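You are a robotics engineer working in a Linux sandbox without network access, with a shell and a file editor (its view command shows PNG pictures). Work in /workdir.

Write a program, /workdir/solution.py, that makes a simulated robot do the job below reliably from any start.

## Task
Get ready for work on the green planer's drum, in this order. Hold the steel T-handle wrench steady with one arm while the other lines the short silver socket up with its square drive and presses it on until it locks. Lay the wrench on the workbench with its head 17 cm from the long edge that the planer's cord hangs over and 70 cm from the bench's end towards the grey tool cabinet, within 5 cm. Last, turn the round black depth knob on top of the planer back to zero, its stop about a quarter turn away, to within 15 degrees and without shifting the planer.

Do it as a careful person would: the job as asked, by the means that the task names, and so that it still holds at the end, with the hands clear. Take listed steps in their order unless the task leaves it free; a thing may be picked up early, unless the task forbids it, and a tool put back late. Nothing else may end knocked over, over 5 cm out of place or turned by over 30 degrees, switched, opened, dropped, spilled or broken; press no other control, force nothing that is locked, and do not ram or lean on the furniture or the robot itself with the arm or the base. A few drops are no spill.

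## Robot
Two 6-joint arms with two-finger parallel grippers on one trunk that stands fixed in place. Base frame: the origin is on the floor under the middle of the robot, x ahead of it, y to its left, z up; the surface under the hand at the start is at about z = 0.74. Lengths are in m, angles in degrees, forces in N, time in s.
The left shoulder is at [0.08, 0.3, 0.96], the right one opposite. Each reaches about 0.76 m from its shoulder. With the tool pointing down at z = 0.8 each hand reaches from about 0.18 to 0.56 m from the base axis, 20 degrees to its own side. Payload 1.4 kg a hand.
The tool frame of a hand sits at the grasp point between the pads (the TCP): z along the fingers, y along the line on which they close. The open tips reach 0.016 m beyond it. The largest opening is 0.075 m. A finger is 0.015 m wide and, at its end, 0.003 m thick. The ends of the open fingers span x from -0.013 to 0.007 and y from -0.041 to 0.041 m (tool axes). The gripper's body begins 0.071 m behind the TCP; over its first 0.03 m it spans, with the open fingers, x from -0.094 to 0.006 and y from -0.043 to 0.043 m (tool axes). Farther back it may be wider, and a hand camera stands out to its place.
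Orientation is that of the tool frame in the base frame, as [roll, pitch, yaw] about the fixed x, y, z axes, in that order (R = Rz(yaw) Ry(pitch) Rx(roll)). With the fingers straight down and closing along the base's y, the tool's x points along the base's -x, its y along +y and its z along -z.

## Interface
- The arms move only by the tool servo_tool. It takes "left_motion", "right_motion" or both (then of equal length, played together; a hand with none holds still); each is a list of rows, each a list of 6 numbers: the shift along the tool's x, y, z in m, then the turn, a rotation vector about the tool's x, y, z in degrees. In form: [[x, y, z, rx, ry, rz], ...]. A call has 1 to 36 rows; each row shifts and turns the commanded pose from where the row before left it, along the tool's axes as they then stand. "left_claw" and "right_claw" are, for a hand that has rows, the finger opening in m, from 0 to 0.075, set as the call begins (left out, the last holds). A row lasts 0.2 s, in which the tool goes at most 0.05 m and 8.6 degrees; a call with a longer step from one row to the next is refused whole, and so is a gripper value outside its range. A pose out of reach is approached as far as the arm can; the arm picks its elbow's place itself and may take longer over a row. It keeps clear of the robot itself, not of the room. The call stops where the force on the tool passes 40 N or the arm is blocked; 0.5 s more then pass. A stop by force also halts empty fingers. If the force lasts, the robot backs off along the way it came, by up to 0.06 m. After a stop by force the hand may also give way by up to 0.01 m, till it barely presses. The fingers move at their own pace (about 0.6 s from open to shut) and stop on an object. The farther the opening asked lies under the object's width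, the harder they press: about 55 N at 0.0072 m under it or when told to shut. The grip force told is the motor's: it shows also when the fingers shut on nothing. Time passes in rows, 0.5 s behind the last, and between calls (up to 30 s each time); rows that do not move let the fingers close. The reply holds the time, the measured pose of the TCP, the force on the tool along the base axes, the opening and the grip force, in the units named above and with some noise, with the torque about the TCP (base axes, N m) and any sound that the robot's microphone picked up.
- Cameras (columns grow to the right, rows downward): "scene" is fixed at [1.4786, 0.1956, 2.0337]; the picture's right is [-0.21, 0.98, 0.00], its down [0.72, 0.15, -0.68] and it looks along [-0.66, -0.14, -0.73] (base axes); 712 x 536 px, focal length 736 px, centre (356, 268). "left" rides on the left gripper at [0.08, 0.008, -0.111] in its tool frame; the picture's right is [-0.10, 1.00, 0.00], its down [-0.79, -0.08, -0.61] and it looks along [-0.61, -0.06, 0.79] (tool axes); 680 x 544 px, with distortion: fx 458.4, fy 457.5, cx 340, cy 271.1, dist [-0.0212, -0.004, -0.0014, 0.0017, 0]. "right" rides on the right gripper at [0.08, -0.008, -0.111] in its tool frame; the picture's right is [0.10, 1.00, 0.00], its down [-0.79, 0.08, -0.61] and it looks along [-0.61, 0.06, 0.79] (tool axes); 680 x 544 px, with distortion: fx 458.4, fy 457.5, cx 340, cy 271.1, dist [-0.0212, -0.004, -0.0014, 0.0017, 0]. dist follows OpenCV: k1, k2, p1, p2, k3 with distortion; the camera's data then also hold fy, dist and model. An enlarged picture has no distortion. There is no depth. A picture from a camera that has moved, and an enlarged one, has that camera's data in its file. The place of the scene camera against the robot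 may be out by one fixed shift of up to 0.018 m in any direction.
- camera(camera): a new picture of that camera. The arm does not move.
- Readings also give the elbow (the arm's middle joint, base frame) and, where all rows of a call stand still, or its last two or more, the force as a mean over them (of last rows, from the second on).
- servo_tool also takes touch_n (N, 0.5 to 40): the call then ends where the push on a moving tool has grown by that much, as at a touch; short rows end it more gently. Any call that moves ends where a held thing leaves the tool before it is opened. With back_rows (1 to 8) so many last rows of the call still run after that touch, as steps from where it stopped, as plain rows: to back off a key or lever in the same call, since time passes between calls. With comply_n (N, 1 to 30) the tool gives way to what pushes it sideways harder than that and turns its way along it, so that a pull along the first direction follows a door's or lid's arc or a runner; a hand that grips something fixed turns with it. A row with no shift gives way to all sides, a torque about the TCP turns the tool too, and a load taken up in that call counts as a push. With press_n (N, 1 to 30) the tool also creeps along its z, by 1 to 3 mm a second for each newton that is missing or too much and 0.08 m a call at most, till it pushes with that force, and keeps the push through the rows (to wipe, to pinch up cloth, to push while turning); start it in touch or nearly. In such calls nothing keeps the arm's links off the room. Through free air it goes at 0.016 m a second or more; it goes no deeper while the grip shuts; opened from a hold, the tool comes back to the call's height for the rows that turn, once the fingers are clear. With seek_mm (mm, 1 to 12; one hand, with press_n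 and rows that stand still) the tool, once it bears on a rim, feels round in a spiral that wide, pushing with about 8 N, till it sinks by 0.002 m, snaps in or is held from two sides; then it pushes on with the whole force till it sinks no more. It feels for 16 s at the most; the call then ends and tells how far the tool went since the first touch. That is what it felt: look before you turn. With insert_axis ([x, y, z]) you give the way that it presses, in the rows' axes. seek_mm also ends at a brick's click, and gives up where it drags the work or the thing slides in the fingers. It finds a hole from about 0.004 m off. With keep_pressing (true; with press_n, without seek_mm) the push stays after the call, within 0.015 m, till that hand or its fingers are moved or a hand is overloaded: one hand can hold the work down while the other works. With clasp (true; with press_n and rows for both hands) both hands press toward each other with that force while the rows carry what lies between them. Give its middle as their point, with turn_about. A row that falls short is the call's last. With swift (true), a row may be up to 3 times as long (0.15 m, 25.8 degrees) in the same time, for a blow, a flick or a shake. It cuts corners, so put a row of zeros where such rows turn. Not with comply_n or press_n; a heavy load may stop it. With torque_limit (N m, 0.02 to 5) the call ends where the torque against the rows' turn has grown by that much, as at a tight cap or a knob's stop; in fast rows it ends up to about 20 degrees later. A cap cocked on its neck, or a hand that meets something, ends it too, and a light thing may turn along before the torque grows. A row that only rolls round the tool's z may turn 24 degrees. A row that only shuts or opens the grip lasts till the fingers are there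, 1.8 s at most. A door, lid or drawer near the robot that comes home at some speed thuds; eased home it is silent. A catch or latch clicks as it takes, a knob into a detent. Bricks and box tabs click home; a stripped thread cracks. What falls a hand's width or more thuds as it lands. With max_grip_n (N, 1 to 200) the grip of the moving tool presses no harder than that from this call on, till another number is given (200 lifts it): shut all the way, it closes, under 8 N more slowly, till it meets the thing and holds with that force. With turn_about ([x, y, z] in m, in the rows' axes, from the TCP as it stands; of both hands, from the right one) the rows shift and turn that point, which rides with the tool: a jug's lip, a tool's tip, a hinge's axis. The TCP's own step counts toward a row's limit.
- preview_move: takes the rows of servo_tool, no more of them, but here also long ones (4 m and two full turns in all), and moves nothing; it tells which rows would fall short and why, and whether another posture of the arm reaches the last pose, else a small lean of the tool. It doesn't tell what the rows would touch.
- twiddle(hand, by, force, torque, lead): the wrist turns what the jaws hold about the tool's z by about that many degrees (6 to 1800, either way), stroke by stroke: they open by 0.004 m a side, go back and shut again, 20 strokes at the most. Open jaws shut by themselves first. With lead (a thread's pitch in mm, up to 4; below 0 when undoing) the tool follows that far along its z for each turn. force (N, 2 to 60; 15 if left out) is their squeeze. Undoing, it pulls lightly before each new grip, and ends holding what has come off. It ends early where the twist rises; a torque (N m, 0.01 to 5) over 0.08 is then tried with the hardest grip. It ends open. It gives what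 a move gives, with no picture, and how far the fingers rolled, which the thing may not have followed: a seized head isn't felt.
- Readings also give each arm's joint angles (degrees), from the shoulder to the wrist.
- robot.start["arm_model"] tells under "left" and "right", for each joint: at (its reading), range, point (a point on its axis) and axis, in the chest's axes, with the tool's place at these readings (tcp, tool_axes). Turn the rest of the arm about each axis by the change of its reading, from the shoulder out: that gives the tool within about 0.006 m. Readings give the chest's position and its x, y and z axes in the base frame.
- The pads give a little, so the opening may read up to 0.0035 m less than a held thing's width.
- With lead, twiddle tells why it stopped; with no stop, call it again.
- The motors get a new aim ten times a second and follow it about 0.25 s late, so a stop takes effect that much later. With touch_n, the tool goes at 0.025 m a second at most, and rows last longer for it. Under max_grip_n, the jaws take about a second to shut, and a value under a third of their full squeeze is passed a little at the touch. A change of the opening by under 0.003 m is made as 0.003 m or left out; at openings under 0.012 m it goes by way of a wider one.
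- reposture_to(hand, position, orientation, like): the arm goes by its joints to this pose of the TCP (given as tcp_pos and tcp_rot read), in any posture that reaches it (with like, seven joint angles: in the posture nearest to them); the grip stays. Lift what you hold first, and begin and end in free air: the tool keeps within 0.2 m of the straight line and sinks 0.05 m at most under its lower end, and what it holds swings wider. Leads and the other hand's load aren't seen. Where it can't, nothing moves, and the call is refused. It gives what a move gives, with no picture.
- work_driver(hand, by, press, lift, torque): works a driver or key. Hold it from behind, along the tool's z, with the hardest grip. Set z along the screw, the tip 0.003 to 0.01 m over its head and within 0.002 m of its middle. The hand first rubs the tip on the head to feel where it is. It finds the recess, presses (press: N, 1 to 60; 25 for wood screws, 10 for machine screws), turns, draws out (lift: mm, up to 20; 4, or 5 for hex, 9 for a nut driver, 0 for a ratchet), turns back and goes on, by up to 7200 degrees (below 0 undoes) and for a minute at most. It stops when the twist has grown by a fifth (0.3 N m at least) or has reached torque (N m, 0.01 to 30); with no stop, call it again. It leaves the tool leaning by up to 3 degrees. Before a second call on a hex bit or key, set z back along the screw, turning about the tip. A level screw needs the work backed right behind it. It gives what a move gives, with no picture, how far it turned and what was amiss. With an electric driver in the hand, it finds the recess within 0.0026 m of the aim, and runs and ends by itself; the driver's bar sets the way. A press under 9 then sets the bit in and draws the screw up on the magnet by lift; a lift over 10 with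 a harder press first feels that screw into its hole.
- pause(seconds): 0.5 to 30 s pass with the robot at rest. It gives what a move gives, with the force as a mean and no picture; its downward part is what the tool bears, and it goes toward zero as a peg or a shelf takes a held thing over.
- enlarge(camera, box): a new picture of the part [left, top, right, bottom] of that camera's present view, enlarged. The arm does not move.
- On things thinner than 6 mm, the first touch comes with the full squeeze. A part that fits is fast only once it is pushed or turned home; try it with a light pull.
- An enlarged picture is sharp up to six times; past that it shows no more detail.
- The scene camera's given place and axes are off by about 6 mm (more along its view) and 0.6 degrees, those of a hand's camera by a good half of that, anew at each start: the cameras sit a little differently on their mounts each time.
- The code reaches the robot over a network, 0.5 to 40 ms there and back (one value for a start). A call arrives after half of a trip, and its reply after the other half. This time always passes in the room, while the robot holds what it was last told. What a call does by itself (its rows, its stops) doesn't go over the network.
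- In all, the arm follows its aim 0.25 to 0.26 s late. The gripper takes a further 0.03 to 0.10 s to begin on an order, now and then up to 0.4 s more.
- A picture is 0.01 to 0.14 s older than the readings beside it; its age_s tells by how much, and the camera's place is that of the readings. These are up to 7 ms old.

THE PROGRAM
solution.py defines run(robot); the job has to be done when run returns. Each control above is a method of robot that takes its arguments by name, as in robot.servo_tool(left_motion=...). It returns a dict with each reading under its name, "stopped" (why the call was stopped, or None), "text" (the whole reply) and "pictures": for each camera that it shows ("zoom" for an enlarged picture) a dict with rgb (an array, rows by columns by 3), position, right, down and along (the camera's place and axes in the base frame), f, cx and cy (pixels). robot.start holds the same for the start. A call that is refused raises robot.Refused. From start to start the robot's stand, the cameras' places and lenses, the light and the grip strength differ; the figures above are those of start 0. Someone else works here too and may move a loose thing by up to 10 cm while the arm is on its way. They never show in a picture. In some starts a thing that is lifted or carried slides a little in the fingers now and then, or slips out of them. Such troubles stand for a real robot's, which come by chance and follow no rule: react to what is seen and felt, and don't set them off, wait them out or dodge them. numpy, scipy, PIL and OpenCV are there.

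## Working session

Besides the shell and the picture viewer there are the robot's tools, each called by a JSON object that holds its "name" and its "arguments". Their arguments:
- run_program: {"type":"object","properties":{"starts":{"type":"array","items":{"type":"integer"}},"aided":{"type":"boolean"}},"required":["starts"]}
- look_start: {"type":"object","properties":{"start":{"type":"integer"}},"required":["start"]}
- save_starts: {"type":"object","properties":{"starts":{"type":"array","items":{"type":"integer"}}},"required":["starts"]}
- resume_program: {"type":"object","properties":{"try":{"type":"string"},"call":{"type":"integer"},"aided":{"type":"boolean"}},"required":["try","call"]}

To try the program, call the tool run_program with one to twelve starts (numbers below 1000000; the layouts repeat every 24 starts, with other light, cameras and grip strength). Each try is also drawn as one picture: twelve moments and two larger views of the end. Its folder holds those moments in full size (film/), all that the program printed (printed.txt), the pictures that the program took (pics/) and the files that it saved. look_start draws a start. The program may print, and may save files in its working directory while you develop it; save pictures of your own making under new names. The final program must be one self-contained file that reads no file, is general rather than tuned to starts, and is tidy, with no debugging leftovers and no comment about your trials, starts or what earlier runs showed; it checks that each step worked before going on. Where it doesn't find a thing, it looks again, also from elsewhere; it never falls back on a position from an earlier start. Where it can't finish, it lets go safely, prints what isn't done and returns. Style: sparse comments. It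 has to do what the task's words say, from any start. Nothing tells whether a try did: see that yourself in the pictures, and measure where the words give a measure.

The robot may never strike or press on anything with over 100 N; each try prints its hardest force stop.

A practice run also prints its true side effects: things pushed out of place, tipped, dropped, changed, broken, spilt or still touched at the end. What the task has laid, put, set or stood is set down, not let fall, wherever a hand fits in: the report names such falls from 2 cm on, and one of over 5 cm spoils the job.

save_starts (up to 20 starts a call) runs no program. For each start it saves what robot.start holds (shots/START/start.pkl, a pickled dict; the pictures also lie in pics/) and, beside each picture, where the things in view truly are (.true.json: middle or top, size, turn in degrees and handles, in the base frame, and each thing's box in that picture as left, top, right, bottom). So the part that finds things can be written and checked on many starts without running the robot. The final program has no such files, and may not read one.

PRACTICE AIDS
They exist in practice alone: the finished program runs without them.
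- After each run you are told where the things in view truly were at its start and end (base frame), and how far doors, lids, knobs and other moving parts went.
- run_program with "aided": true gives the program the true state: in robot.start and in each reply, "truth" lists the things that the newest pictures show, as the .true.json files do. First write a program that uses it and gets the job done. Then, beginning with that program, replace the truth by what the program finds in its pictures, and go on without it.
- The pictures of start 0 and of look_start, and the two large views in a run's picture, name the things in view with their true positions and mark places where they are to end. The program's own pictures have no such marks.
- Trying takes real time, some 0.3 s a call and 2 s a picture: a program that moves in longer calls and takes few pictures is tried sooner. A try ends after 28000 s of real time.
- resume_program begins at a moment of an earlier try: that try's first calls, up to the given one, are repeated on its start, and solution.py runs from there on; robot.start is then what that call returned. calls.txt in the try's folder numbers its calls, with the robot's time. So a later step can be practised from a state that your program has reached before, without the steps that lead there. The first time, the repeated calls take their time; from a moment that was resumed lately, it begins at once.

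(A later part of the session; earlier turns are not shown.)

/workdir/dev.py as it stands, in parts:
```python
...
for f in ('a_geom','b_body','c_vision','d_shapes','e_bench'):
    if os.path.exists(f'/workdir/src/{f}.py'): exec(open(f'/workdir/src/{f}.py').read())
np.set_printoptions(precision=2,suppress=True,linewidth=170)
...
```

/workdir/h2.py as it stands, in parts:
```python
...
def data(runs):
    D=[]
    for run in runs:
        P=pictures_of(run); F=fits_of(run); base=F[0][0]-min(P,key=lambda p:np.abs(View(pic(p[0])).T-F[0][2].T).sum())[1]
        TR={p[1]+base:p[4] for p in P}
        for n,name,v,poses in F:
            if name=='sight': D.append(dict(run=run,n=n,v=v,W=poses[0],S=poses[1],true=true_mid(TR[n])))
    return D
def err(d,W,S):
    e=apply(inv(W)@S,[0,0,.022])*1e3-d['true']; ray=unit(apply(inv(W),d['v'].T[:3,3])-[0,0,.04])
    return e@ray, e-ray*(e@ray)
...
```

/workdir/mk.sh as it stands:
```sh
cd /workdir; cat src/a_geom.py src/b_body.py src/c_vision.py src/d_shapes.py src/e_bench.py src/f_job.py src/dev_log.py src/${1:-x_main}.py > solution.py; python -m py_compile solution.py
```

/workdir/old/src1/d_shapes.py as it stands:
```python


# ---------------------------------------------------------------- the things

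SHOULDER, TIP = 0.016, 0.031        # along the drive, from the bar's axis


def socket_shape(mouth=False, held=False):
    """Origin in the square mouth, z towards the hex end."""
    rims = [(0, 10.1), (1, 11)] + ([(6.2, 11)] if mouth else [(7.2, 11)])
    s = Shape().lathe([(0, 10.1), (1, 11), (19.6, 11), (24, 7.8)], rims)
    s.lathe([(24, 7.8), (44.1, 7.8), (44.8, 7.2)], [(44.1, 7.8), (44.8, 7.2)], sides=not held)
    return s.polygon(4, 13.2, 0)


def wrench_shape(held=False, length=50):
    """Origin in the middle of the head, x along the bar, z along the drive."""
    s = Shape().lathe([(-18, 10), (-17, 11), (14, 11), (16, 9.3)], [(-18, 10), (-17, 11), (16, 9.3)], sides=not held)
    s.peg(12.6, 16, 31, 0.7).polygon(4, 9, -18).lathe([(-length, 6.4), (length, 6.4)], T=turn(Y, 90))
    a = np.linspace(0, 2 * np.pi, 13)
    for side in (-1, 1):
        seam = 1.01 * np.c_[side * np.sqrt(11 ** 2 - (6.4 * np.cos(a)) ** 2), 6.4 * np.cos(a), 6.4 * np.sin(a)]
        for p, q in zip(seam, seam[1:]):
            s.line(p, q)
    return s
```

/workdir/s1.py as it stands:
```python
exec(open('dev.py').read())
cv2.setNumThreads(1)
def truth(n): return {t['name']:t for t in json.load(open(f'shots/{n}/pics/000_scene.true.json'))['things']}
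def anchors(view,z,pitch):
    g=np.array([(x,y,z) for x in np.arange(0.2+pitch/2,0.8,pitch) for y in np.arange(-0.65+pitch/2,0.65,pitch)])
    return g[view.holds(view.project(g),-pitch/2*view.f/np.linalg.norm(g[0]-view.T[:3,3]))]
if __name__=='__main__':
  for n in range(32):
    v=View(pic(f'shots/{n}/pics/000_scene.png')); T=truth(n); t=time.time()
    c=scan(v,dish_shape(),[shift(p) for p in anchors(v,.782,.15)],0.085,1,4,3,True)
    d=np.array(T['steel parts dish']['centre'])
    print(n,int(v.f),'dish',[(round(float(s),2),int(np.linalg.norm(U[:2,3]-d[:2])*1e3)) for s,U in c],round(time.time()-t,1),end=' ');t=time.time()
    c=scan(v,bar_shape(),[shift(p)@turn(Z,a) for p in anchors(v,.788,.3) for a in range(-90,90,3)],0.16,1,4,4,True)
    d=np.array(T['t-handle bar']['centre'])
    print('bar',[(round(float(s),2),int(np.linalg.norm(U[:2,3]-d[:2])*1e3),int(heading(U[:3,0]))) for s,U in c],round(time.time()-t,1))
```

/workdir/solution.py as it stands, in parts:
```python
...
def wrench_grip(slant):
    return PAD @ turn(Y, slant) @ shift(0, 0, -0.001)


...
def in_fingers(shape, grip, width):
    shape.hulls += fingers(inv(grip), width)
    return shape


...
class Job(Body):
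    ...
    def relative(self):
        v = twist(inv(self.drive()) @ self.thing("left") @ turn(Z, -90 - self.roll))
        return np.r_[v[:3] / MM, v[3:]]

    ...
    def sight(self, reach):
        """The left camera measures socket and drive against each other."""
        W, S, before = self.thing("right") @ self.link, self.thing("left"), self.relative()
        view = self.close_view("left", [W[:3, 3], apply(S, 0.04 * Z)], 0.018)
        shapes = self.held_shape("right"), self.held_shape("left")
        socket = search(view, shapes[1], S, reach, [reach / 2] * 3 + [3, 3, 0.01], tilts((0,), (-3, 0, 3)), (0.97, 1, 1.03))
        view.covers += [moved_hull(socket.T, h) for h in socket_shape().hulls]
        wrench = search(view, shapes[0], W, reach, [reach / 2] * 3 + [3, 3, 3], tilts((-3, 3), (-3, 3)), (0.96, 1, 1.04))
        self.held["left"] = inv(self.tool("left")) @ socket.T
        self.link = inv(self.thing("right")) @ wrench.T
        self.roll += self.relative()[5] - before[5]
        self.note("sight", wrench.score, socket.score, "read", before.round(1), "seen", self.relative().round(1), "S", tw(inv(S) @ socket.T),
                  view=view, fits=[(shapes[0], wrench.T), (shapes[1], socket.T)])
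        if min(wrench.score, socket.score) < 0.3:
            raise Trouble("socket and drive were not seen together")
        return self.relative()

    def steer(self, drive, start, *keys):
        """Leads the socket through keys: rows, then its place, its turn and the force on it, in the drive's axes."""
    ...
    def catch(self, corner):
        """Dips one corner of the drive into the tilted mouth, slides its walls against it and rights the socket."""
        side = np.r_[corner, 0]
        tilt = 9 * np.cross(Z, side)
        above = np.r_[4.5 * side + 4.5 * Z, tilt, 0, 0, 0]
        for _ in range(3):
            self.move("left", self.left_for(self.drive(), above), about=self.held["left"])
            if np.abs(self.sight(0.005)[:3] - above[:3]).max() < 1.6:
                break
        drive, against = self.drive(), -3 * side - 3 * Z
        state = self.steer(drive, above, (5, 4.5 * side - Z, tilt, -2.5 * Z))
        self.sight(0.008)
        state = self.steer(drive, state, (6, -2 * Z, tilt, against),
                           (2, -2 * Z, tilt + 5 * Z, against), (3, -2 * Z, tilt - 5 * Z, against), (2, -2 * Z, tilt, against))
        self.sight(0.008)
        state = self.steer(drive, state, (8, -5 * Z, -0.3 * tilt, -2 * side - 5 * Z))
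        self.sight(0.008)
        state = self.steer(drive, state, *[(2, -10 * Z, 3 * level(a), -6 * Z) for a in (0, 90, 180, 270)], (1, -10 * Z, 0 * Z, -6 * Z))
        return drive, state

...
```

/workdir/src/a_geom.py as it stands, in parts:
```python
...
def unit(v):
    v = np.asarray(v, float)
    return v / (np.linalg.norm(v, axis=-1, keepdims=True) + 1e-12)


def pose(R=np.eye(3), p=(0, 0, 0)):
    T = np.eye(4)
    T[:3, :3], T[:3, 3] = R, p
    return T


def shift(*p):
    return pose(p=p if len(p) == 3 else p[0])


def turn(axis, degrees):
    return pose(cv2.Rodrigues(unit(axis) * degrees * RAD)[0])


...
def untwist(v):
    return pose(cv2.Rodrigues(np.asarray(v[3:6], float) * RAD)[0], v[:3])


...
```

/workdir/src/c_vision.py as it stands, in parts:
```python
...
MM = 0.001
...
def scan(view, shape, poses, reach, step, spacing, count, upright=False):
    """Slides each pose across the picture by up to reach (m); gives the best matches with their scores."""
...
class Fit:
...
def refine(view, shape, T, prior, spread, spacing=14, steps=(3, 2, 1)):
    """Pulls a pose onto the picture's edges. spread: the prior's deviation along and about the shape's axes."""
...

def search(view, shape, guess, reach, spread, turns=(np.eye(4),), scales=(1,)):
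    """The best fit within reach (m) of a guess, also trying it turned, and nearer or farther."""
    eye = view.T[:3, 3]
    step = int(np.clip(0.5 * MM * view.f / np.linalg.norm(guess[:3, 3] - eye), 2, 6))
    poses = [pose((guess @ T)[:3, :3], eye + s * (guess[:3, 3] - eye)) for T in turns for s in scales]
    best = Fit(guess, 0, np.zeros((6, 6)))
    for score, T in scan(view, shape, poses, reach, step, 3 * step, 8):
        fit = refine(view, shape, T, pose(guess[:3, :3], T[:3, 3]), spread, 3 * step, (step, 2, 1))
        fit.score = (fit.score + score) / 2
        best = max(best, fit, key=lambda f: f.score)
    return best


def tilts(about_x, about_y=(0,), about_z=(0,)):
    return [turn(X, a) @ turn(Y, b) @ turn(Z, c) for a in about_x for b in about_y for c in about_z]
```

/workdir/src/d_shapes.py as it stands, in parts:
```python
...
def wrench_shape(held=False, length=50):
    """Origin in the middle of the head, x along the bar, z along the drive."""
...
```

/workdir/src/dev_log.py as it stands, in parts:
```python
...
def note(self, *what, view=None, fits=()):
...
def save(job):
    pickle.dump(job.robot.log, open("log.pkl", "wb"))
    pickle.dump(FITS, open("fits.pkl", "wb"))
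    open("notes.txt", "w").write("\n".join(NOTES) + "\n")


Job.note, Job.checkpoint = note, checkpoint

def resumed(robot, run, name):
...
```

View /workdir/view/a.png

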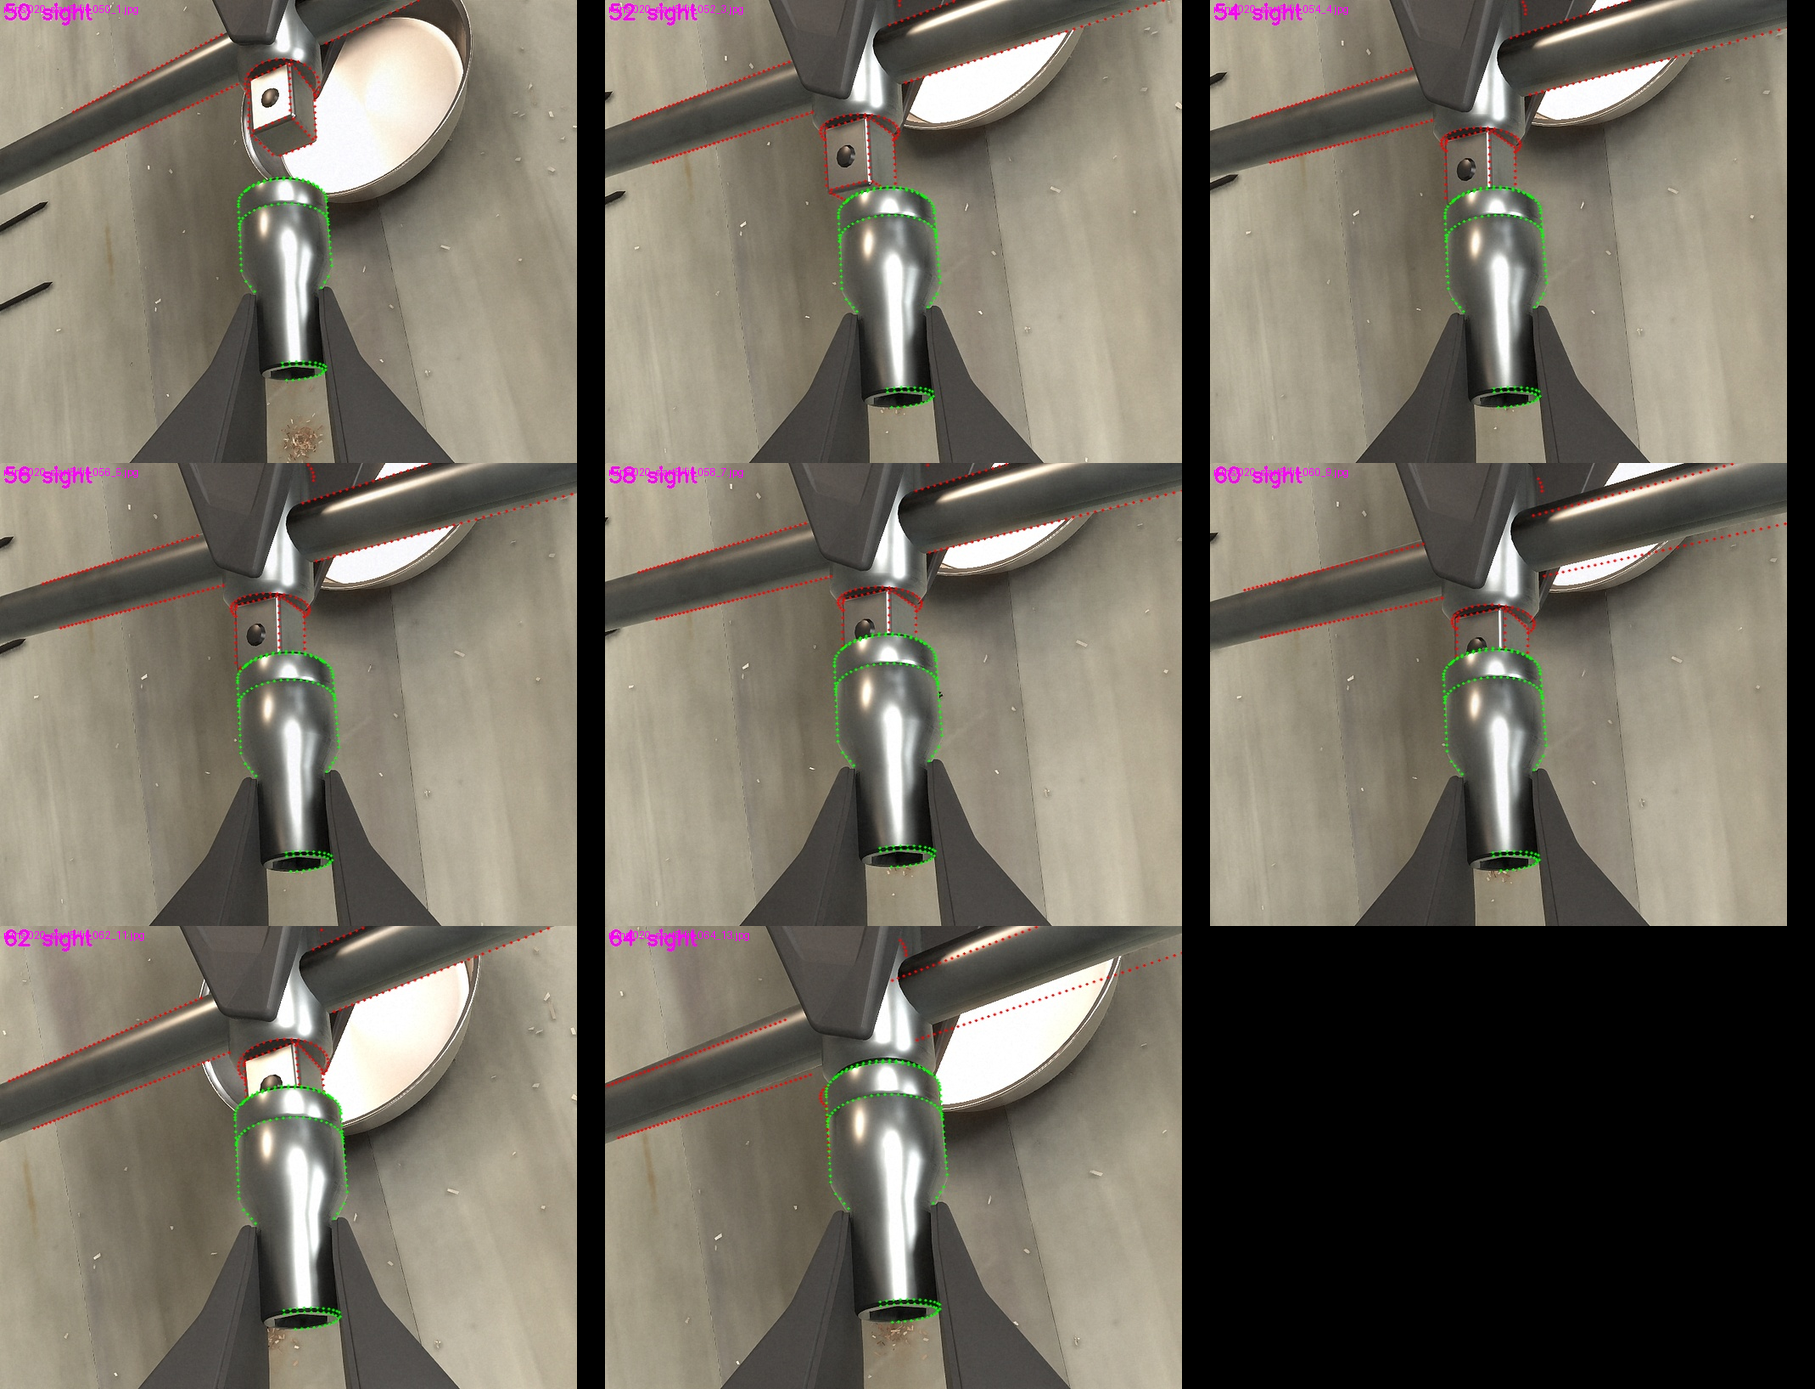

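```bash
cd /workdir; cat h2.py; cat h3.py | head -40
```

```text
exec(open('dev.py').read()); exec(open('src/f_job.py').read())
cv2.setNumThreads(1)
def true_mid(tr):
    b,h,s=tr['t-handle bar'],tr['sliding t-handle'],tr['ten millimetre socket']
    x=unit(b['axis']); x=x*-np.sign(x[0]); y0=unit(Z-x*x[2]); z0=np.cross(x,y0)
    a=np.arcsin(np.cos(h['tilt']*RAD)/y0[2]); z=z0*np.cos(a)+y0*np.sin(a)
    W=frame(np.array(b['centre'])-np.array(b['axis'])*b['now'],z,x)
    return apply(inv(W),s['centre'])*1e3
def data(runs):
    D=[]
    for run in runs:
        P=pictures_of(run); F=fits_of(run); base=F[0][0]-min(P,key=lambda p:np.abs(View(pic(p[0])).T-F[0][2].T).sum())[1]
        TR={p[1]+base:p[4] for p in P}
        for n,name,v,poses in F:
            if name=='sight': D.append(dict(run=run,n=n,v=v,W=poses[0],S=poses[1],true=true_mid(TR[n])))
    return D
def err(d,W,S):
    e=apply(inv(W)@S,[0,0,.022])*1e3-d['true']; ray=unit(apply(inv(W),d['v'].T[:3,3])-[0,0,.04])
    return e@ray, e-ray*(e@ray)
if __name__=='__main__':
    D=data(['019_start4','019_start5'])
    for run in ('019_start4','019_start5'):
        E=[err(d,d['W'],d['S']) for d in D if d['run']==run]
        print(run,np.array([e[0] for e in E]).round(1),np.mean([e[1] for e in E],0),np.std([e[1] for e in E],0))
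exec(open('h2.py').read().split("if __name__")[0])
D=data(['019_start4','019_start5'])
def variant(name):
    s=wrench_shape(True)
    if name=='bar': s.fillets=[]; s.lines=[]; s.rings=[]
    if name=='nobar': s.cones=[]
    if name=='noseam': s.lines=s.lines[:8]
    if name=='nolines': s.lines=[]
    if name=='noring': s.rings=[]
    if name=='sides': s.cones+=wrench_shape().cones[1:3]
    if name=='long': s=wrench_shape(True,100)
    return in_fingers(s,wrench_grip(25),.0205)
def tones(v,p):
    mix = np.array([[0.3, 0.55, 0.15], [0.6, -0.6, 0], [0.3, 0.3, -0.6]], np.float32)
    v.tones=cv2.transform(350*((v.rgb.astype(np.float32)+8)/263)**p,mix); v.blurred={}
for p in (.5,1,1.6):
  for d in D: tones(d['v'],p); c=d['v'].covers; d['v'].covers=c[:2]; d['S1']=refine(d['v'],in_fingers(socket_shape(held=True),socket_grip(40),.0146),d['S'],d['S'],[.005]*3+[3,3,.01],6,(1,)).T; d['v'].covers=c
  print(p,'socket moved',np.mean([np.linalg.norm(d['S1'][:3,3]-d['v'].T[:3,3])-np.linalg.norm(d['S'][:3,3]-d['v'].T[:3,3]) for d in D])*1e3)
  for name in ('all','bar','nobar','nolines','noring','sides','long') if p==.5 else ('all','long'):
    sh=variant(name); out=[]
    for run in ('019_start4','019_start5'):
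        E=np.array([err(d,refine(d['v'],sh,d['W'],d['W'],[.008]*3+[3,3,3],6,(1,)).T,d['S1'])[0] for d in D if d['run']==run]); out+=[E.mean(),E.std()]
    print('  ',name,np.round(out,1))
```

```bash
cd /workdir; export OMP_NUM_THREADS=1 OPENBLAS_NUM_THREADS=1; cat > h5.py <<'EOF'
exec(open('h2.py').read().split("if __name__")[0])
D=data(['019_start4','019_start5','020_start5'])
D=[d for d in D if d['true'][2]>51]
D=D[:-6:3]+D[-6:]
def search2(view, shape, guess, reach, spread, spins=(0,), scales=(1,)):
    eye = view.T[:3, 3]; ray=guess[:3,3]-eye
    step = int(np.clip(0.5 * MM * view.f / np.linalg.norm(ray), 2, 6))
    poses = [shift(eye + s * ray)@turn(ray,a)@pose(guess[:3,:3]) for a in spins for s in scales]
    best = Fit(guess, 0, np.zeros((6, 6)))
    for score, T in scan(view, shape, poses, reach, step, 3 * step, 6):
        fit = refine(view, shape, T, pose(guess[:3, :3], T[:3, 3]), spread, 3 * step, (step, 2, 1))
        fit.score = (fit.score + score) / 2
        best = max(best, fit, key=lambda f: f.score)
    return best
def variant(name):
    s=wrench_shape(True,{'short':40,'mid':55}.get(name.split('+')[0],75))
    if 'sides' in name: s.cones+=wrench_shape().cones[1:3]
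    return in_fingers(s,wrench_grip(25),.0205)
for name in sys.argv[1:]:
    sh=variant(name); rng=np.random.default_rng(1); E=[];t=time.time()
    for d in D:
        ray=unit(d['v'].T[:3,3]-d['W'][:3,3]); W0=shift(ray*err(d,d['W'],d['S'])[0]*1e-3)@d['W']
        for k in range(2):
            G=W0@untwist(rng.normal(size=6)*[.0025,.0025,.0025,2,2,2])
            f=search2(d['v'],sh,G,.008,[.004]*3+[3]*3,np.arange(-6,6.1,1.5),(.97,1,1.03))
            e=err(d,f.T,d['S']); E.append([e[0],np.linalg.norm(e[1]),f.score])
    E=np.array(E); print(name,'t %.1f'%((time.time()-t)/len(E)),'mean',E.mean(0),'std',E.std(0)); print(E[:,0].round(1)); print(E[:,2].round(2),flush=True)
EOF
python h5.py long long+sides > /tmp/o1 & python h5.py mid short+sides > /tmp/o2; wait; cat /tmp/o1 /tmp/o2
```

```text
long t 0.3 mean [0.25 2.49 0.58] std [0.73 0.69 0.03]
[-0.4 -0.4  0.4  0.2  0.7  0.8  0.9  0.7  0.2  0.5 -0.1  0.1 -0.5 -0.5  0.1  0.1 -0.7 -0.5  0.   0.1  0.5  0.3  1.3  2.   0.3  0.1  0.7  0.8 -0.2 -0.1  0.9  0.7  0.2
  0.7 -0.6 -0.9  0.5  0.4 -1.1 -2.3  1.1  1.4  0.6  0.8  0.5  0.9]
[0.6  0.62 0.63 0.62 0.63 0.59 0.61 0.63 0.58 0.59 0.61 0.6  0.61 0.6  0.58 0.56 0.61 0.6  0.58 0.58 0.59 0.59 0.51 0.55 0.57 0.58 0.61 0.6  0.62 0.57 0.55 0.6  0.52
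 0.51 0.56 0.58 0.57 0.58 0.58 0.59 0.52 0.57 0.55 0.57 0.57 0.54]
long+sides t 0.4 mean [0.38 2.39 0.57] std [0.75 0.6  0.03]
[-0.6 -0.6  0.8  0.6  0.6  0.4  0.7  0.5  0.2  0.5  0.   0.2 -0.2 -0.2  0.4  0.5 -0.7 -0.6  0.3  0.3  0.1  0.2  1.9  2.1  0.9  0.7  0.7  0.6 -0.4 -0.3  0.8  0.7 -0.1
  0.9 -0.7 -1.   0.7  0.6 -1.1 -1.   1.5  1.9  1.3  1.3  0.8  1.1]
[0.6  0.62 0.61 0.6  0.62 0.58 0.6  0.62 0.56 0.58 0.59 0.58 0.58 0.59 0.55 0.54 0.61 0.59 0.56 0.56 0.58 0.58 0.5  0.54 0.55 0.55 0.6  0.58 0.62 0.57 0.53 0.6  0.52
 0.51 0.55 0.57 0.56 0.57 0.57 0.59 0.5  0.54 0.53 0.55 0.55 0.52]
mid t 0.3 mean [0.58 2.46 0.56] std [1.32 0.66 0.04]
[-0.9 -0.6  0.4  0.2  0.9  0.7  0.8  0.5  0.5  0.6 -0.1  0.1 -0.6 -0.6  0.2  0.  -0.3 -0.4  0.3  0.4  0.8 -0.2  2.3  2.3  0.4  0.2  1.   1.1 -0.1 -0.3  0.7  0.6  7.2
  3.6 -0.3  0.   2.   1.2 -1.1 -1.1  0.6  1.4  0.5  0.8  0.2  0.9]
[0.59 0.61 0.61 0.6  0.62 0.56 0.6  0.61 0.56 0.57 0.59 0.58 0.58 0.59 0.55 0.55 0.61 0.59 0.56 0.56 0.56 0.52 0.46 0.47 0.55 0.55 0.6  0.59 0.61 0.55 0.52 0.59 0.45
 0.51 0.53 0.52 0.54 0.55 0.55 0.59 0.5  0.55 0.53 0.54 0.55 0.51]
short+sides t 0.3 mean [0.61 2.39 0.54] std [1.69 0.65 0.04]
[-1.1 -0.9  0.6  0.4  0.1  0.2  0.2  0.   0.4  0.5  0.   0.2 -0.5 -0.4  0.4 -0.4 -0.7 -0.8  1.2  1.3  0.1 -0.2 -1.6  8.2  0.9  0.6  1.6  1.7 -0.   0.1  0.2  0.4  6.4
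  2.9 -0.3 -1.3  2.3  1.9 -0.9  0.5  0.3  1.5  0.6  0.6  0.1  0.7]
[0.58 0.6  0.57 0.56 0.61 0.54 0.58 0.6  0.55 0.55 0.55 0.54 0.54 0.55 0.51 0.51 0.6  0.57 0.54 0.54 0.54 0.55 0.46 0.47 0.5  0.51 0.56 0.55 0.59 0.54 0.49 0.57 0.47
 0.5  0.54 0.53 0.5  0.49 0.54 0.56 0.47 0.5  0.51 0.51 0.53 0.47]
```

```bash
cd /workdir; cat > sub.py <<'EOF'
def sub(f,a,b):
    f='/workdir/src/'+f+'.py'; s=open(f).read(); assert s.count(a)==1,(f,s.count(a),a); open(f,'w').write(s.replace(a,b))
def cut(f,a,b,new):
    f='/workdir/src/'+f+'.py'; s=open(f).read(); i=s.index(a); j=s.index(b,i+1) if b else len(s); open(f,'w').write(s[:i]+new+s[j:])
EOF
python - <<'EOF'
exec(open('/workdir/sub.py').read())
cut('c_vision','def search(','    best = Fit(guess, 0','''def search(view, shape, guess, reach, spread, turns=(np.eye(4),), scales=(1,), spins=(0,)):
    """The best fit within reach (m) of a guess, also trying it turned, nearer or farther, and spun in the picture."""
    eye, ray = view.T[:3, 3], guess[:3, 3] - view.T[:3, 3]
    step = int(np.clip(0.5 * MM * view.f / np.linalg.norm(ray), 2, 6))
    poses = [shift(eye + s * ray) @ turn(ray, a) @ pose((guess @ T)[:3, :3]) for T in turns for s in scales for a in spins]
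''')
sub('f_job','''[3, 3, 0.01], tilts((0,), (-3, 0, 3)), (0.97, 1, 1.03))''','''[3, 3, 0.01], scales=(0.97, 1, 1.03), spins=(-3, 0, 3))''')
sub('f_job','''[3, 3, 3], tilts((-3, 3), (-3, 3)), (0.96, 1, 1.04))''','''[3, 3, 3], scales=(0.96, 1, 1.04), spins=np.arange(-6, 7, 1.5))''')
s=open('/workdir/src/f_job.py').read().replace('''        self.sight(0.008)
        state''','''        self.probe()
        state''');open('/workdir/src/f_job.py','w').write(s)
sub('dev_log','Job.note, Job.checkpoint = note, checkpoint','''def probe(self):
    keep = dict(self.held), self.link, self.roll
    try:
        self.sight(0.01)
    except Trouble:
        pass
    self.held, self.link, self.roll = keep


Job.note, Job.checkpoint, Job.probe = note, checkpoint, probe''')
EOF
cat > src/x_exp3.py <<'EOF'


def run(robot):
    job = self = resumed(robot, "019_start5", "aligned")
    try:
        self.sight(0.01)
        for corner in [(-1, -1), (1, -1), (-1, 1), (1, 1)] * 2:
            self.note("CORNER", corner)
            drive, state = self.catch(corner)
            self.note("RESULT", self.relative()[:3])
            self.steer(drive, state, (4, -10 * Z, 0 * Z, 0 * Z), (4, -5 * Z, 0 * Z, 3 * Z), (6, 12 * Z, 0 * Z, 0 * Z))
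            self.sight(0.01)
    except Trouble as e:
        print("TROUBLE", e)
    finally:
        save(job)
EOF
sh mk.sh x_exp3
```

```text
(no output)
```

{"name": "resume_program", "arguments": {"try": "019_start5", "call": 49, "aided": true}}

```text
start 5: the program ran to its end; ended at 293 s after 115 calls; force stops 0; side effects: t handle is still touched; socket is still touched; picture: runs/021_start5/film.png
truly, at the start (base frame, m): sliding t-handle middle [0.493, -0.107, 0.781], turned -45.0 degrees; workbench middle top [0.5, 0.08, 0.74], turned -90.0 degrees; planer depth knob middle [0.583, 0.272, 0.814], turned to 90.0 degrees (shut 0.0, open 240.0); ten millimetre socket middle [0.42, -0.25, 0.762], turned -90.0 degrees; try square middle [0.331, 0.434, 0.744], turned 48.0 degrees; planer front shoe middle [0.583, 0.278, 0.744], slid to 0.0007 (shut 0.0, open 0.002); electric planer middle [0.575, 0.408, 0.813], turned -89.0 degrees; t-handle bar middle [0.493, -0.104, 0.788], slid to -0.0 (shut 0.115, open -0.111); steel parts dish middle [0.5, -0.1, 0.761], turned -90.0 degrees; wax tin lid middle [0.5, -0.6, 0.767], turned -90.0 degrees; wax tin middle [0.5, -0.6, 0.755], turned -90.0 degrees; clamp bolt middle [0.648, 0.099, 0.745], turned -64.0 degrees
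truly, at the end (base frame, m): sliding t-handle middle [0.472, 0.049, 0.955], turned -12.0 degrees; workbench middle top [0.5, 0.08, 0.74], turned -90.0 degrees; planer depth knob middle [0.583, 0.272, 0.814], turned to 89.9 degrees (shut 0.0, open 240.0); t-handle bar middle [0.469, 0.043, 0.956], slid to 0.0004 (shut 0.115, open -0.111); ten millimetre socket middle [0.485, 0.105, 0.959], turned 151.0 degrees; steel parts dish middle [0.5, -0.1, 0.761], turned -90.0 degrees; clamp bolt middle [0.648, 0.099, 0.745], turned -64.0 degrees; planer front shoe middle [0.583, 0.278, 0.744], slid to 0.0007 (shut 0.0, open 0.002); electric planer middle [0.575, 0.408, 0.813], turned -89.0 degrees; try square middle [0.333, 0.435, 0.744], turned 48.0 degrees
truly, parts that move: planer depth knob turns from 0 (shut) to 240 (open) degrees: 90 at the start, 89.9 to 90 on the way, 89.9 at the end; planer front shoe slides from 0 (shut) to 2 (open) mm: 0.7 at the start, 0.7 to 0.7 on the way, 0.7 at the end; t-handle bar slides from 115 (shut) to -111 (open) mm: -0 at the start, -0 to 0.4 on the way, 0.4 at the end
```

```bash
cd /workdir; cat runs/021_start5/notes.txt | sed -e 's/ S \[.*//' -e 's/ read .* seen/ seen/' | grep -v steer | cut -c1-200
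```

```text
 50  97.4 sight 0.60 0.53 seen [-2.7 -1.5 15.7  2.4 -1.3 -0.1]
 50  97.4 CORNER (-1 -1)
 52 100.3 sight 0.61 0.56 seen [-6.3 -0.4  6.   7.7 -9.5  0.1]
 54 102.7 sight 0.64 0.54 seen [-5.4 -4.5  4.2  9.  -9.3 -0.1]
 56 105.2 sight 0.61 0.55 seen [-5.4 -4.7  0.2  8.8 -9.  -0.2]
 58 109.5 sight 0.59 0.56 seen [ 0.1  0.3 -5.6  7.4 -9.7 -0.3]
 60 112.7 sight 0.60 0.50 seen [  1.6   0.9 -14.   -4.2   2.1  -0.6]
 61 116.1 RESULT [ -4.314   3.514 -17.387]
 63 119.9 sight 0.60 0.51 seen [ 1.1 -5.1 11.1  0.3  0.8  0.4]
 63 119.9 CORNER (1 -1)
 65 122.9 sight 0.62 0.52 seen [ 1.4 -8.   6.1  8.9  8.5 -0. ]
 67 125.4 sight 0.64 0.47 seen [ 4.6 -3.4  3.7  9.1  8.8 -0. ]
 69 128.2 sight 0.63 0.51 seen [ 5.8 -2.9 -0.8  9.2  8.9 -0. ]
 71 132.5 sight 0.63 0.52 seen [-0.5  0.2 -4.8  7.9  9.5 -0. ]
 73 135.8 sight 0.58 0.55 seen [  0.2   0.  -13.9  -0.6  -1.5   0.4]
 74 139.3 RESULT [ -3.741  -3.013 -17.101]
 76 143.0 sight 0.59 0.52 seen [ 3.8  3.8 11.4 -0.5  0.7  0.5]
 76 143.0 CORNER (-1 1)
 78 146.1 sight 0.56 0.48 seen [-3.3 12.1  6.9 -9.3 -7.7  0. ]
 80 148.5 sight 0.56 0.47 seen [-5.   7.3  5.3 -9.4 -9.1 -0. ]
 82 150.7 sight 0.55 0.47 seen [-3.3  4.8  4.6 -9.1 -9.3  0.3]
 84 153.4 sight 0.54 0.47 seen [-5.5  4.   0.4 -9.1 -8.4  0. ]
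 86 157.6 sight 0.56 0.51 seen [ 0.9  0.9 -3.1 -8.3 -9.3 -1. ]
 88 160.9 sight 0.63 0.52 seen [  0.1  -0.1 -14.2   3.1   0.7  -2. ]
 89 164.5 RESULT [  0.611   4.613 -16.735]
 91 168.2 sight 0.57 0.54 seen [-3.9  1.9  9.9 -0.  -0.2 -0.2]
 91 168.2 CORNER (1 1)
 93 171.2 sight 0.60 0.53 seen [ 6.7  1.2  6.2 -7.7  9.3 -0.1]
 95 173.8 sight 0.60 0.53 seen [ 5.6  8.3  5.9 -9.   9.3  0. ]
 97 176.1 sight 0.60 0.52 seen [ 5.4  4.8  4.3 -9.1  8.6  0.5]
 99 178.8 sight 0.58 0.53 seen [ 2.1  4.6 -0.1 -8.6  9.2 -0. ]
101 183.2 sight 0.58 0.53 seen [-0.1 -0.3 -3.8 -8.2  9.3 -0.5]
103 186.4 sight 0.56 0.50 seen [  0.5   0.7 -12.3   3.   -3.6  -0.3]
104 190.0 RESULT [  0.618  -1.576 -16.497]
106 193.8 sight 0.56 0.52 seen [-3.3  3.3 10.4 -0.7  0.1  0.4]
106 193.8 CORNER (-1 -1)
108 196.9 sight 0.61 0.53 seen [ -9.7  -0.8   6.7   7.8 -10.   -0.2]
110 199.5 sight 0.64 0.54 seen [-6.6 -6.3  5.7  8.6 -9.4 -0.2]
112 201.7 sight 0.65 0.54 seen [-6.8 -7.8  5.   8.8 -8.8 -0.2]
114 204.5 sight 0.60 0.53 seen [-7.1 -4.7 -0.2  8.8 -9.4 -0.1]
116 208.8 sight 0.60 0.58 seen [  0.1   0.4  -4.5   7.9 -10.   -1.3]
118 212.1 sight 0.58 0.48 seen [  1.8   1.  -14.1  -2.9   1.1  -0.9]
119 215.6 RESULT [ -4.324   3.886 -18.462]
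121 219.3 sight 0.60 0.52 seen [ 2.2 -9.4 11.7  1.3  0.6  0.5]
121 219.3 CORNER (1 -1)
123 222.4 sight 0.62 0.51 seen [ 1.6 -9.9  6.6  8.6  8.3 -0. ]
125 224.8 sight 0.64 0.47 seen [ 4.1 -6.1  4.2  9.3  8.6 -0.2]
127 227.5 sight 0.62 0.53 seen [ 4.3 -3.3 -0.6  8.9  9.4 -0. ]
129 231.8 sight 0.63 0.51 seen [-0.7 -0.2 -4.9  8.  10.  -1. ]
131 235.1 sight 0.57 0.51 seen [  0.2   0.1 -12.5  -0.7  -0.2  -0.3]
132 238.6 RESULT [ -4.31   -2.945 -17.329]
134 242.4 sight 0.60 0.49 seen [ 3.   3.9 11.  -0.4  1.5  0.1]
134 242.4 CORNER (-1 1)
136 245.5 sight 0.56 0.45 seen [-3.3 10.4  6.9 -9.  -7.6  0.3]
138 247.9 sight 0.55 0.45 seen [-5.1  7.7  5.  -9.5 -9.1 -0.1]
140 250.2 sight 0.58 0.43 seen [-6.8  1.1  4.2 -9.1 -9.1 -0.2]
142 252.8 sight 0.54 0.45 seen [-7.2  1.9  0.4 -9.1 -9.1 -0.3]
144 257.1 sight 0.56 0.55 seen [ 0.9  0.8 -3.1 -8.8 -9.7 -1.4]
146 260.5 sight 0.59 0.56 seen [  0.1  -0.2 -14.3   2.7   0.3  -1.5]
147 263.9 RESULT [ -1.187   4.007 -17.131]
149 267.6 sight 0.58 0.54 seen [-2.7  1.9  9.7 -0.2 -0.1 -0. ]
149 267.6 CORNER (1 1)
151 270.7 sight 0.58 0.49 seen [ 7.   1.   7.  -7.9  9.5 -0.1]
153 273.2 sight 0.58 0.52 seen [ 6.6  5.8  3.1 -9.2  8.9  0.1]
155 275.5 sight 0.58 0.52 seen [ 6.   4.6  2.9 -9.1  8.7  0.6]
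157 278.3 sight 0.57 0.53 seen [ 2.7  5.1 -0.1 -8.5  8.7  0. ]
159 282.6 sight 0.57 0.53 seen [-0.1 -0.3 -4.  -7.7  9.1 -0.6]
161 286.0 sight 0.55 0.50 seen [  0.5   0.3 -12.3   1.3  -2.9  -0.1]
162 289.6 RESULT [  0.369  -1.361 -18.037]
164 293.3 sight 0.58 0.46 seen [-2.   3.1 12.3 -0.2  0.4  0.1]
```

```bash
cd /workdir; tail -n 30 s3.py s4.py s5.py | cut -c1-220; cat src/x_exp2.py; cat runs/017_start3/calls.txt | cut -c1-150
```

```text
==> s3.py <==
exec(open('s1.py').read().split("if __name__")[0])
ims=[]
for n in range(72):
    v=View(pic(f'shots/{n}/pics/000_scene.png')); T=truth(n); t=time.time(); st=pickle.load(open(f'shots/{n}/start.pkl','rb'))
    d=np.array(T['steel parts dish']['centre']); x0,y0=d[0]-.3,d[1]-.57
    c=scan(v,dish_shape(),[shift(p) for p in anchors(v,.782,.15)],0.085,1,4,3,True); off=(c[0][1][:2,3]-d[:2])*1e3
    a=long_edge(v); E=a[1]
    m=clear_of_arms(v,st)
    y=bench_end(v,E,m)
    if y is None:
        print(n,'none',end=' | ' if n%6!=5 else '\n'); im=(v.rgb*(0.6+0.4*m[...,None])).astype(np.uint8)
        p=v.project(np.array([x0+off[0]/1e3,y0+off[1]/1e3,.74])); cv2.circle(im,tuple(p.astype(int).tolist()),5,(255,0,0),1); cv2.putText(im,str(n),(4,100),0,0.8,(255,0,255),2); ims.append(im[60:400,:360]); continue
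    g=apply(E,[.17,y+.7,0])[:2]*1e3-off-np.array([x0+.17,y0+.7])*1e3
    print(n,g.round(),off.round(),end=' | ' if n%6!=5 else '\n')
sheet(ims,6)

==> s4.py <==
exec(open('s1.py').read().split("if __name__")[0])
ims=[]
for n in (5,8,13,14,16,20,27,35,38,40,41,51,62,63,65,67,44,32,17,25,30):
    v=View(pic(f'shots/{n}/pics/000_scene.png'))
    xs,ys=np.arange(0.05,0.85,.003),np.arange(-1.0,0.6,.003)
    g=np.stack(np.broadcast_arrays(xs[:,None],ys[None],BENCH),-1); px=v.project(g); seen=v.holds(px)
    t=v.sample(v.smooth(1)[0],px)
    L=t[...,0]; sd=np.sqrt(cv2.blur((L-cv2.blur(L,(7,1)))**2,(5,5)))/L
    ref=np.median(t[(xs>.4)&(xs<.75)][:,(ys>-.5)&(ys<.1)].reshape(-1,3),0)
    r0=np.median(sd[(xs>.4)&(xs<.75)][:,(ys>-.5)&(ys<.1)])
    ch=t[...,1:]/L[...,None]-ref[1:]/ref[0]
    im=np.dstack([128+ch[...,0]*2500,128+ch[...,1]*2500,128+60*np.log(sd/r0+1e-3)]).clip(0,255).astype(np.uint8)*seen[...,None]
    cv2.putText(im,str(n),(4,30),0,1,(255,0,255),2); ims.append(im)
sheet(ims,4,width=2000)

==> s5.py <==
exec(open('s1.py').read().split("if __name__")[0])
import warnings; warnings.simplefilter('ignore')
A=np.full((600,1000,3),255,np.uint8); B=A.copy(); C=A.copy(); D=A.copy()
rng=np.random.default_rng(0)
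def plot(I,x,y,c):
    k=np.isfinite(y); cv2.polylines(I,[np.c_[x[k],y[k]].astype(np.int32)],False,c,1,cv2.LINE_AA)
for n in range(72):
    v=View(pic(f'shots/{n}/pics/000_scene.png')); T=truth(n)
    d=np.array(T['steel parts dish']['centre']); x0,y0=d[0]-.3,d[1]-.57
    c=scan(v,dish_shape(),[shift(p) for p in anchors(v,.782,.15)],0.085,1,4,3,True); off=(c[0][1][:2,3]-d[:2])
    E=shift(x0+off[0],y0+off[1],BENCH); col=tuple(rng.integers(0,200,3).tolist())
    ys,xs=np.arange(-.3,.7,CELL),np.arange(.01,.55,CELL)
    t,seen=from_above(v,E@turn(Z,90),ys,-xs); ch=t[...,1:]/t[...,:1]; ch[~seen]=np.nan; tone=t[...,0]
    ref=np.nanmedian(ch[ys>.2],0)
    few=np.where(seen.sum(1)<20,np.nan,1)
    dist=np.linalg.norm(ch-ref,axis=2)
    plot(A,(ys+.3)*1000,550-np.nanpercentile(dist,50,axis=1)*10000*few,col)
    rough=np.log(np.sqrt(cv2.blur((tone-cv2.blur(tone,(15,1)))**2,(15,1)))); rough[~seen]=np.nan
    r=np.nanpercentile(rough,40,axis=1)*few; plot(B,(ys+.3)*1000,400-(r-np.nanmedian(r[ys>.2]))*150,col)
    odd=np.clip((dist-.012)/.008,0,1)
    plot(C,(ys+.3)*1000,550-np.nanmean(odd,1)*500*few,col)
    odd=np.maximum(odd,np.clip((rough-np.nanmedian(rough[ys>.2])-.5)/.5,0,1))
    plot(D,(ys+.3)*1000,550-np.nanmean(odd,1)*500*few,col)
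for I in (A,B,C,D): cv2.line(I,(300,0),(300,600),(255,0,0),1)
sheet([A,B,C,D],2,width=2000)


def zoom(robot, view, camera, points, margin):
    pixels = view.project(points)
    r = margin * view.f / np.linalg.norm(np.asarray(points) - view.T[:3, 3], axis=1, keepdims=True)
    low, high = (pixels - r).min(0), (pixels + r).max(0)
    half = np.clip(((high - low) / view.size).max(), 1 / 6, 1) * view.size / 2
    middle = np.clip((low + high) / 2, half, view.size - half)
    return View(robot.enlarge(camera=camera, box=np.r_[middle - half, middle + half].round().astype(int).tolist())["pictures"]["zoom"])


def run(robot):
    robot = Logged(robot)
    v = View(robot.start['pictures']['scene'])
    T = dict(robot.truth)
    d = np.array(T['steel parts dish']['centre'])
    zoom(robot, v, 'scene', [d + [-0.03, -0.06, 0.02]], 0.18)
    zoom(robot, v, 'scene', [d + [0.074, 0.5, 0.06]], 0.17)
    robot.save()
1 0.1 s enlarge
2 0.1 s enlarge
```

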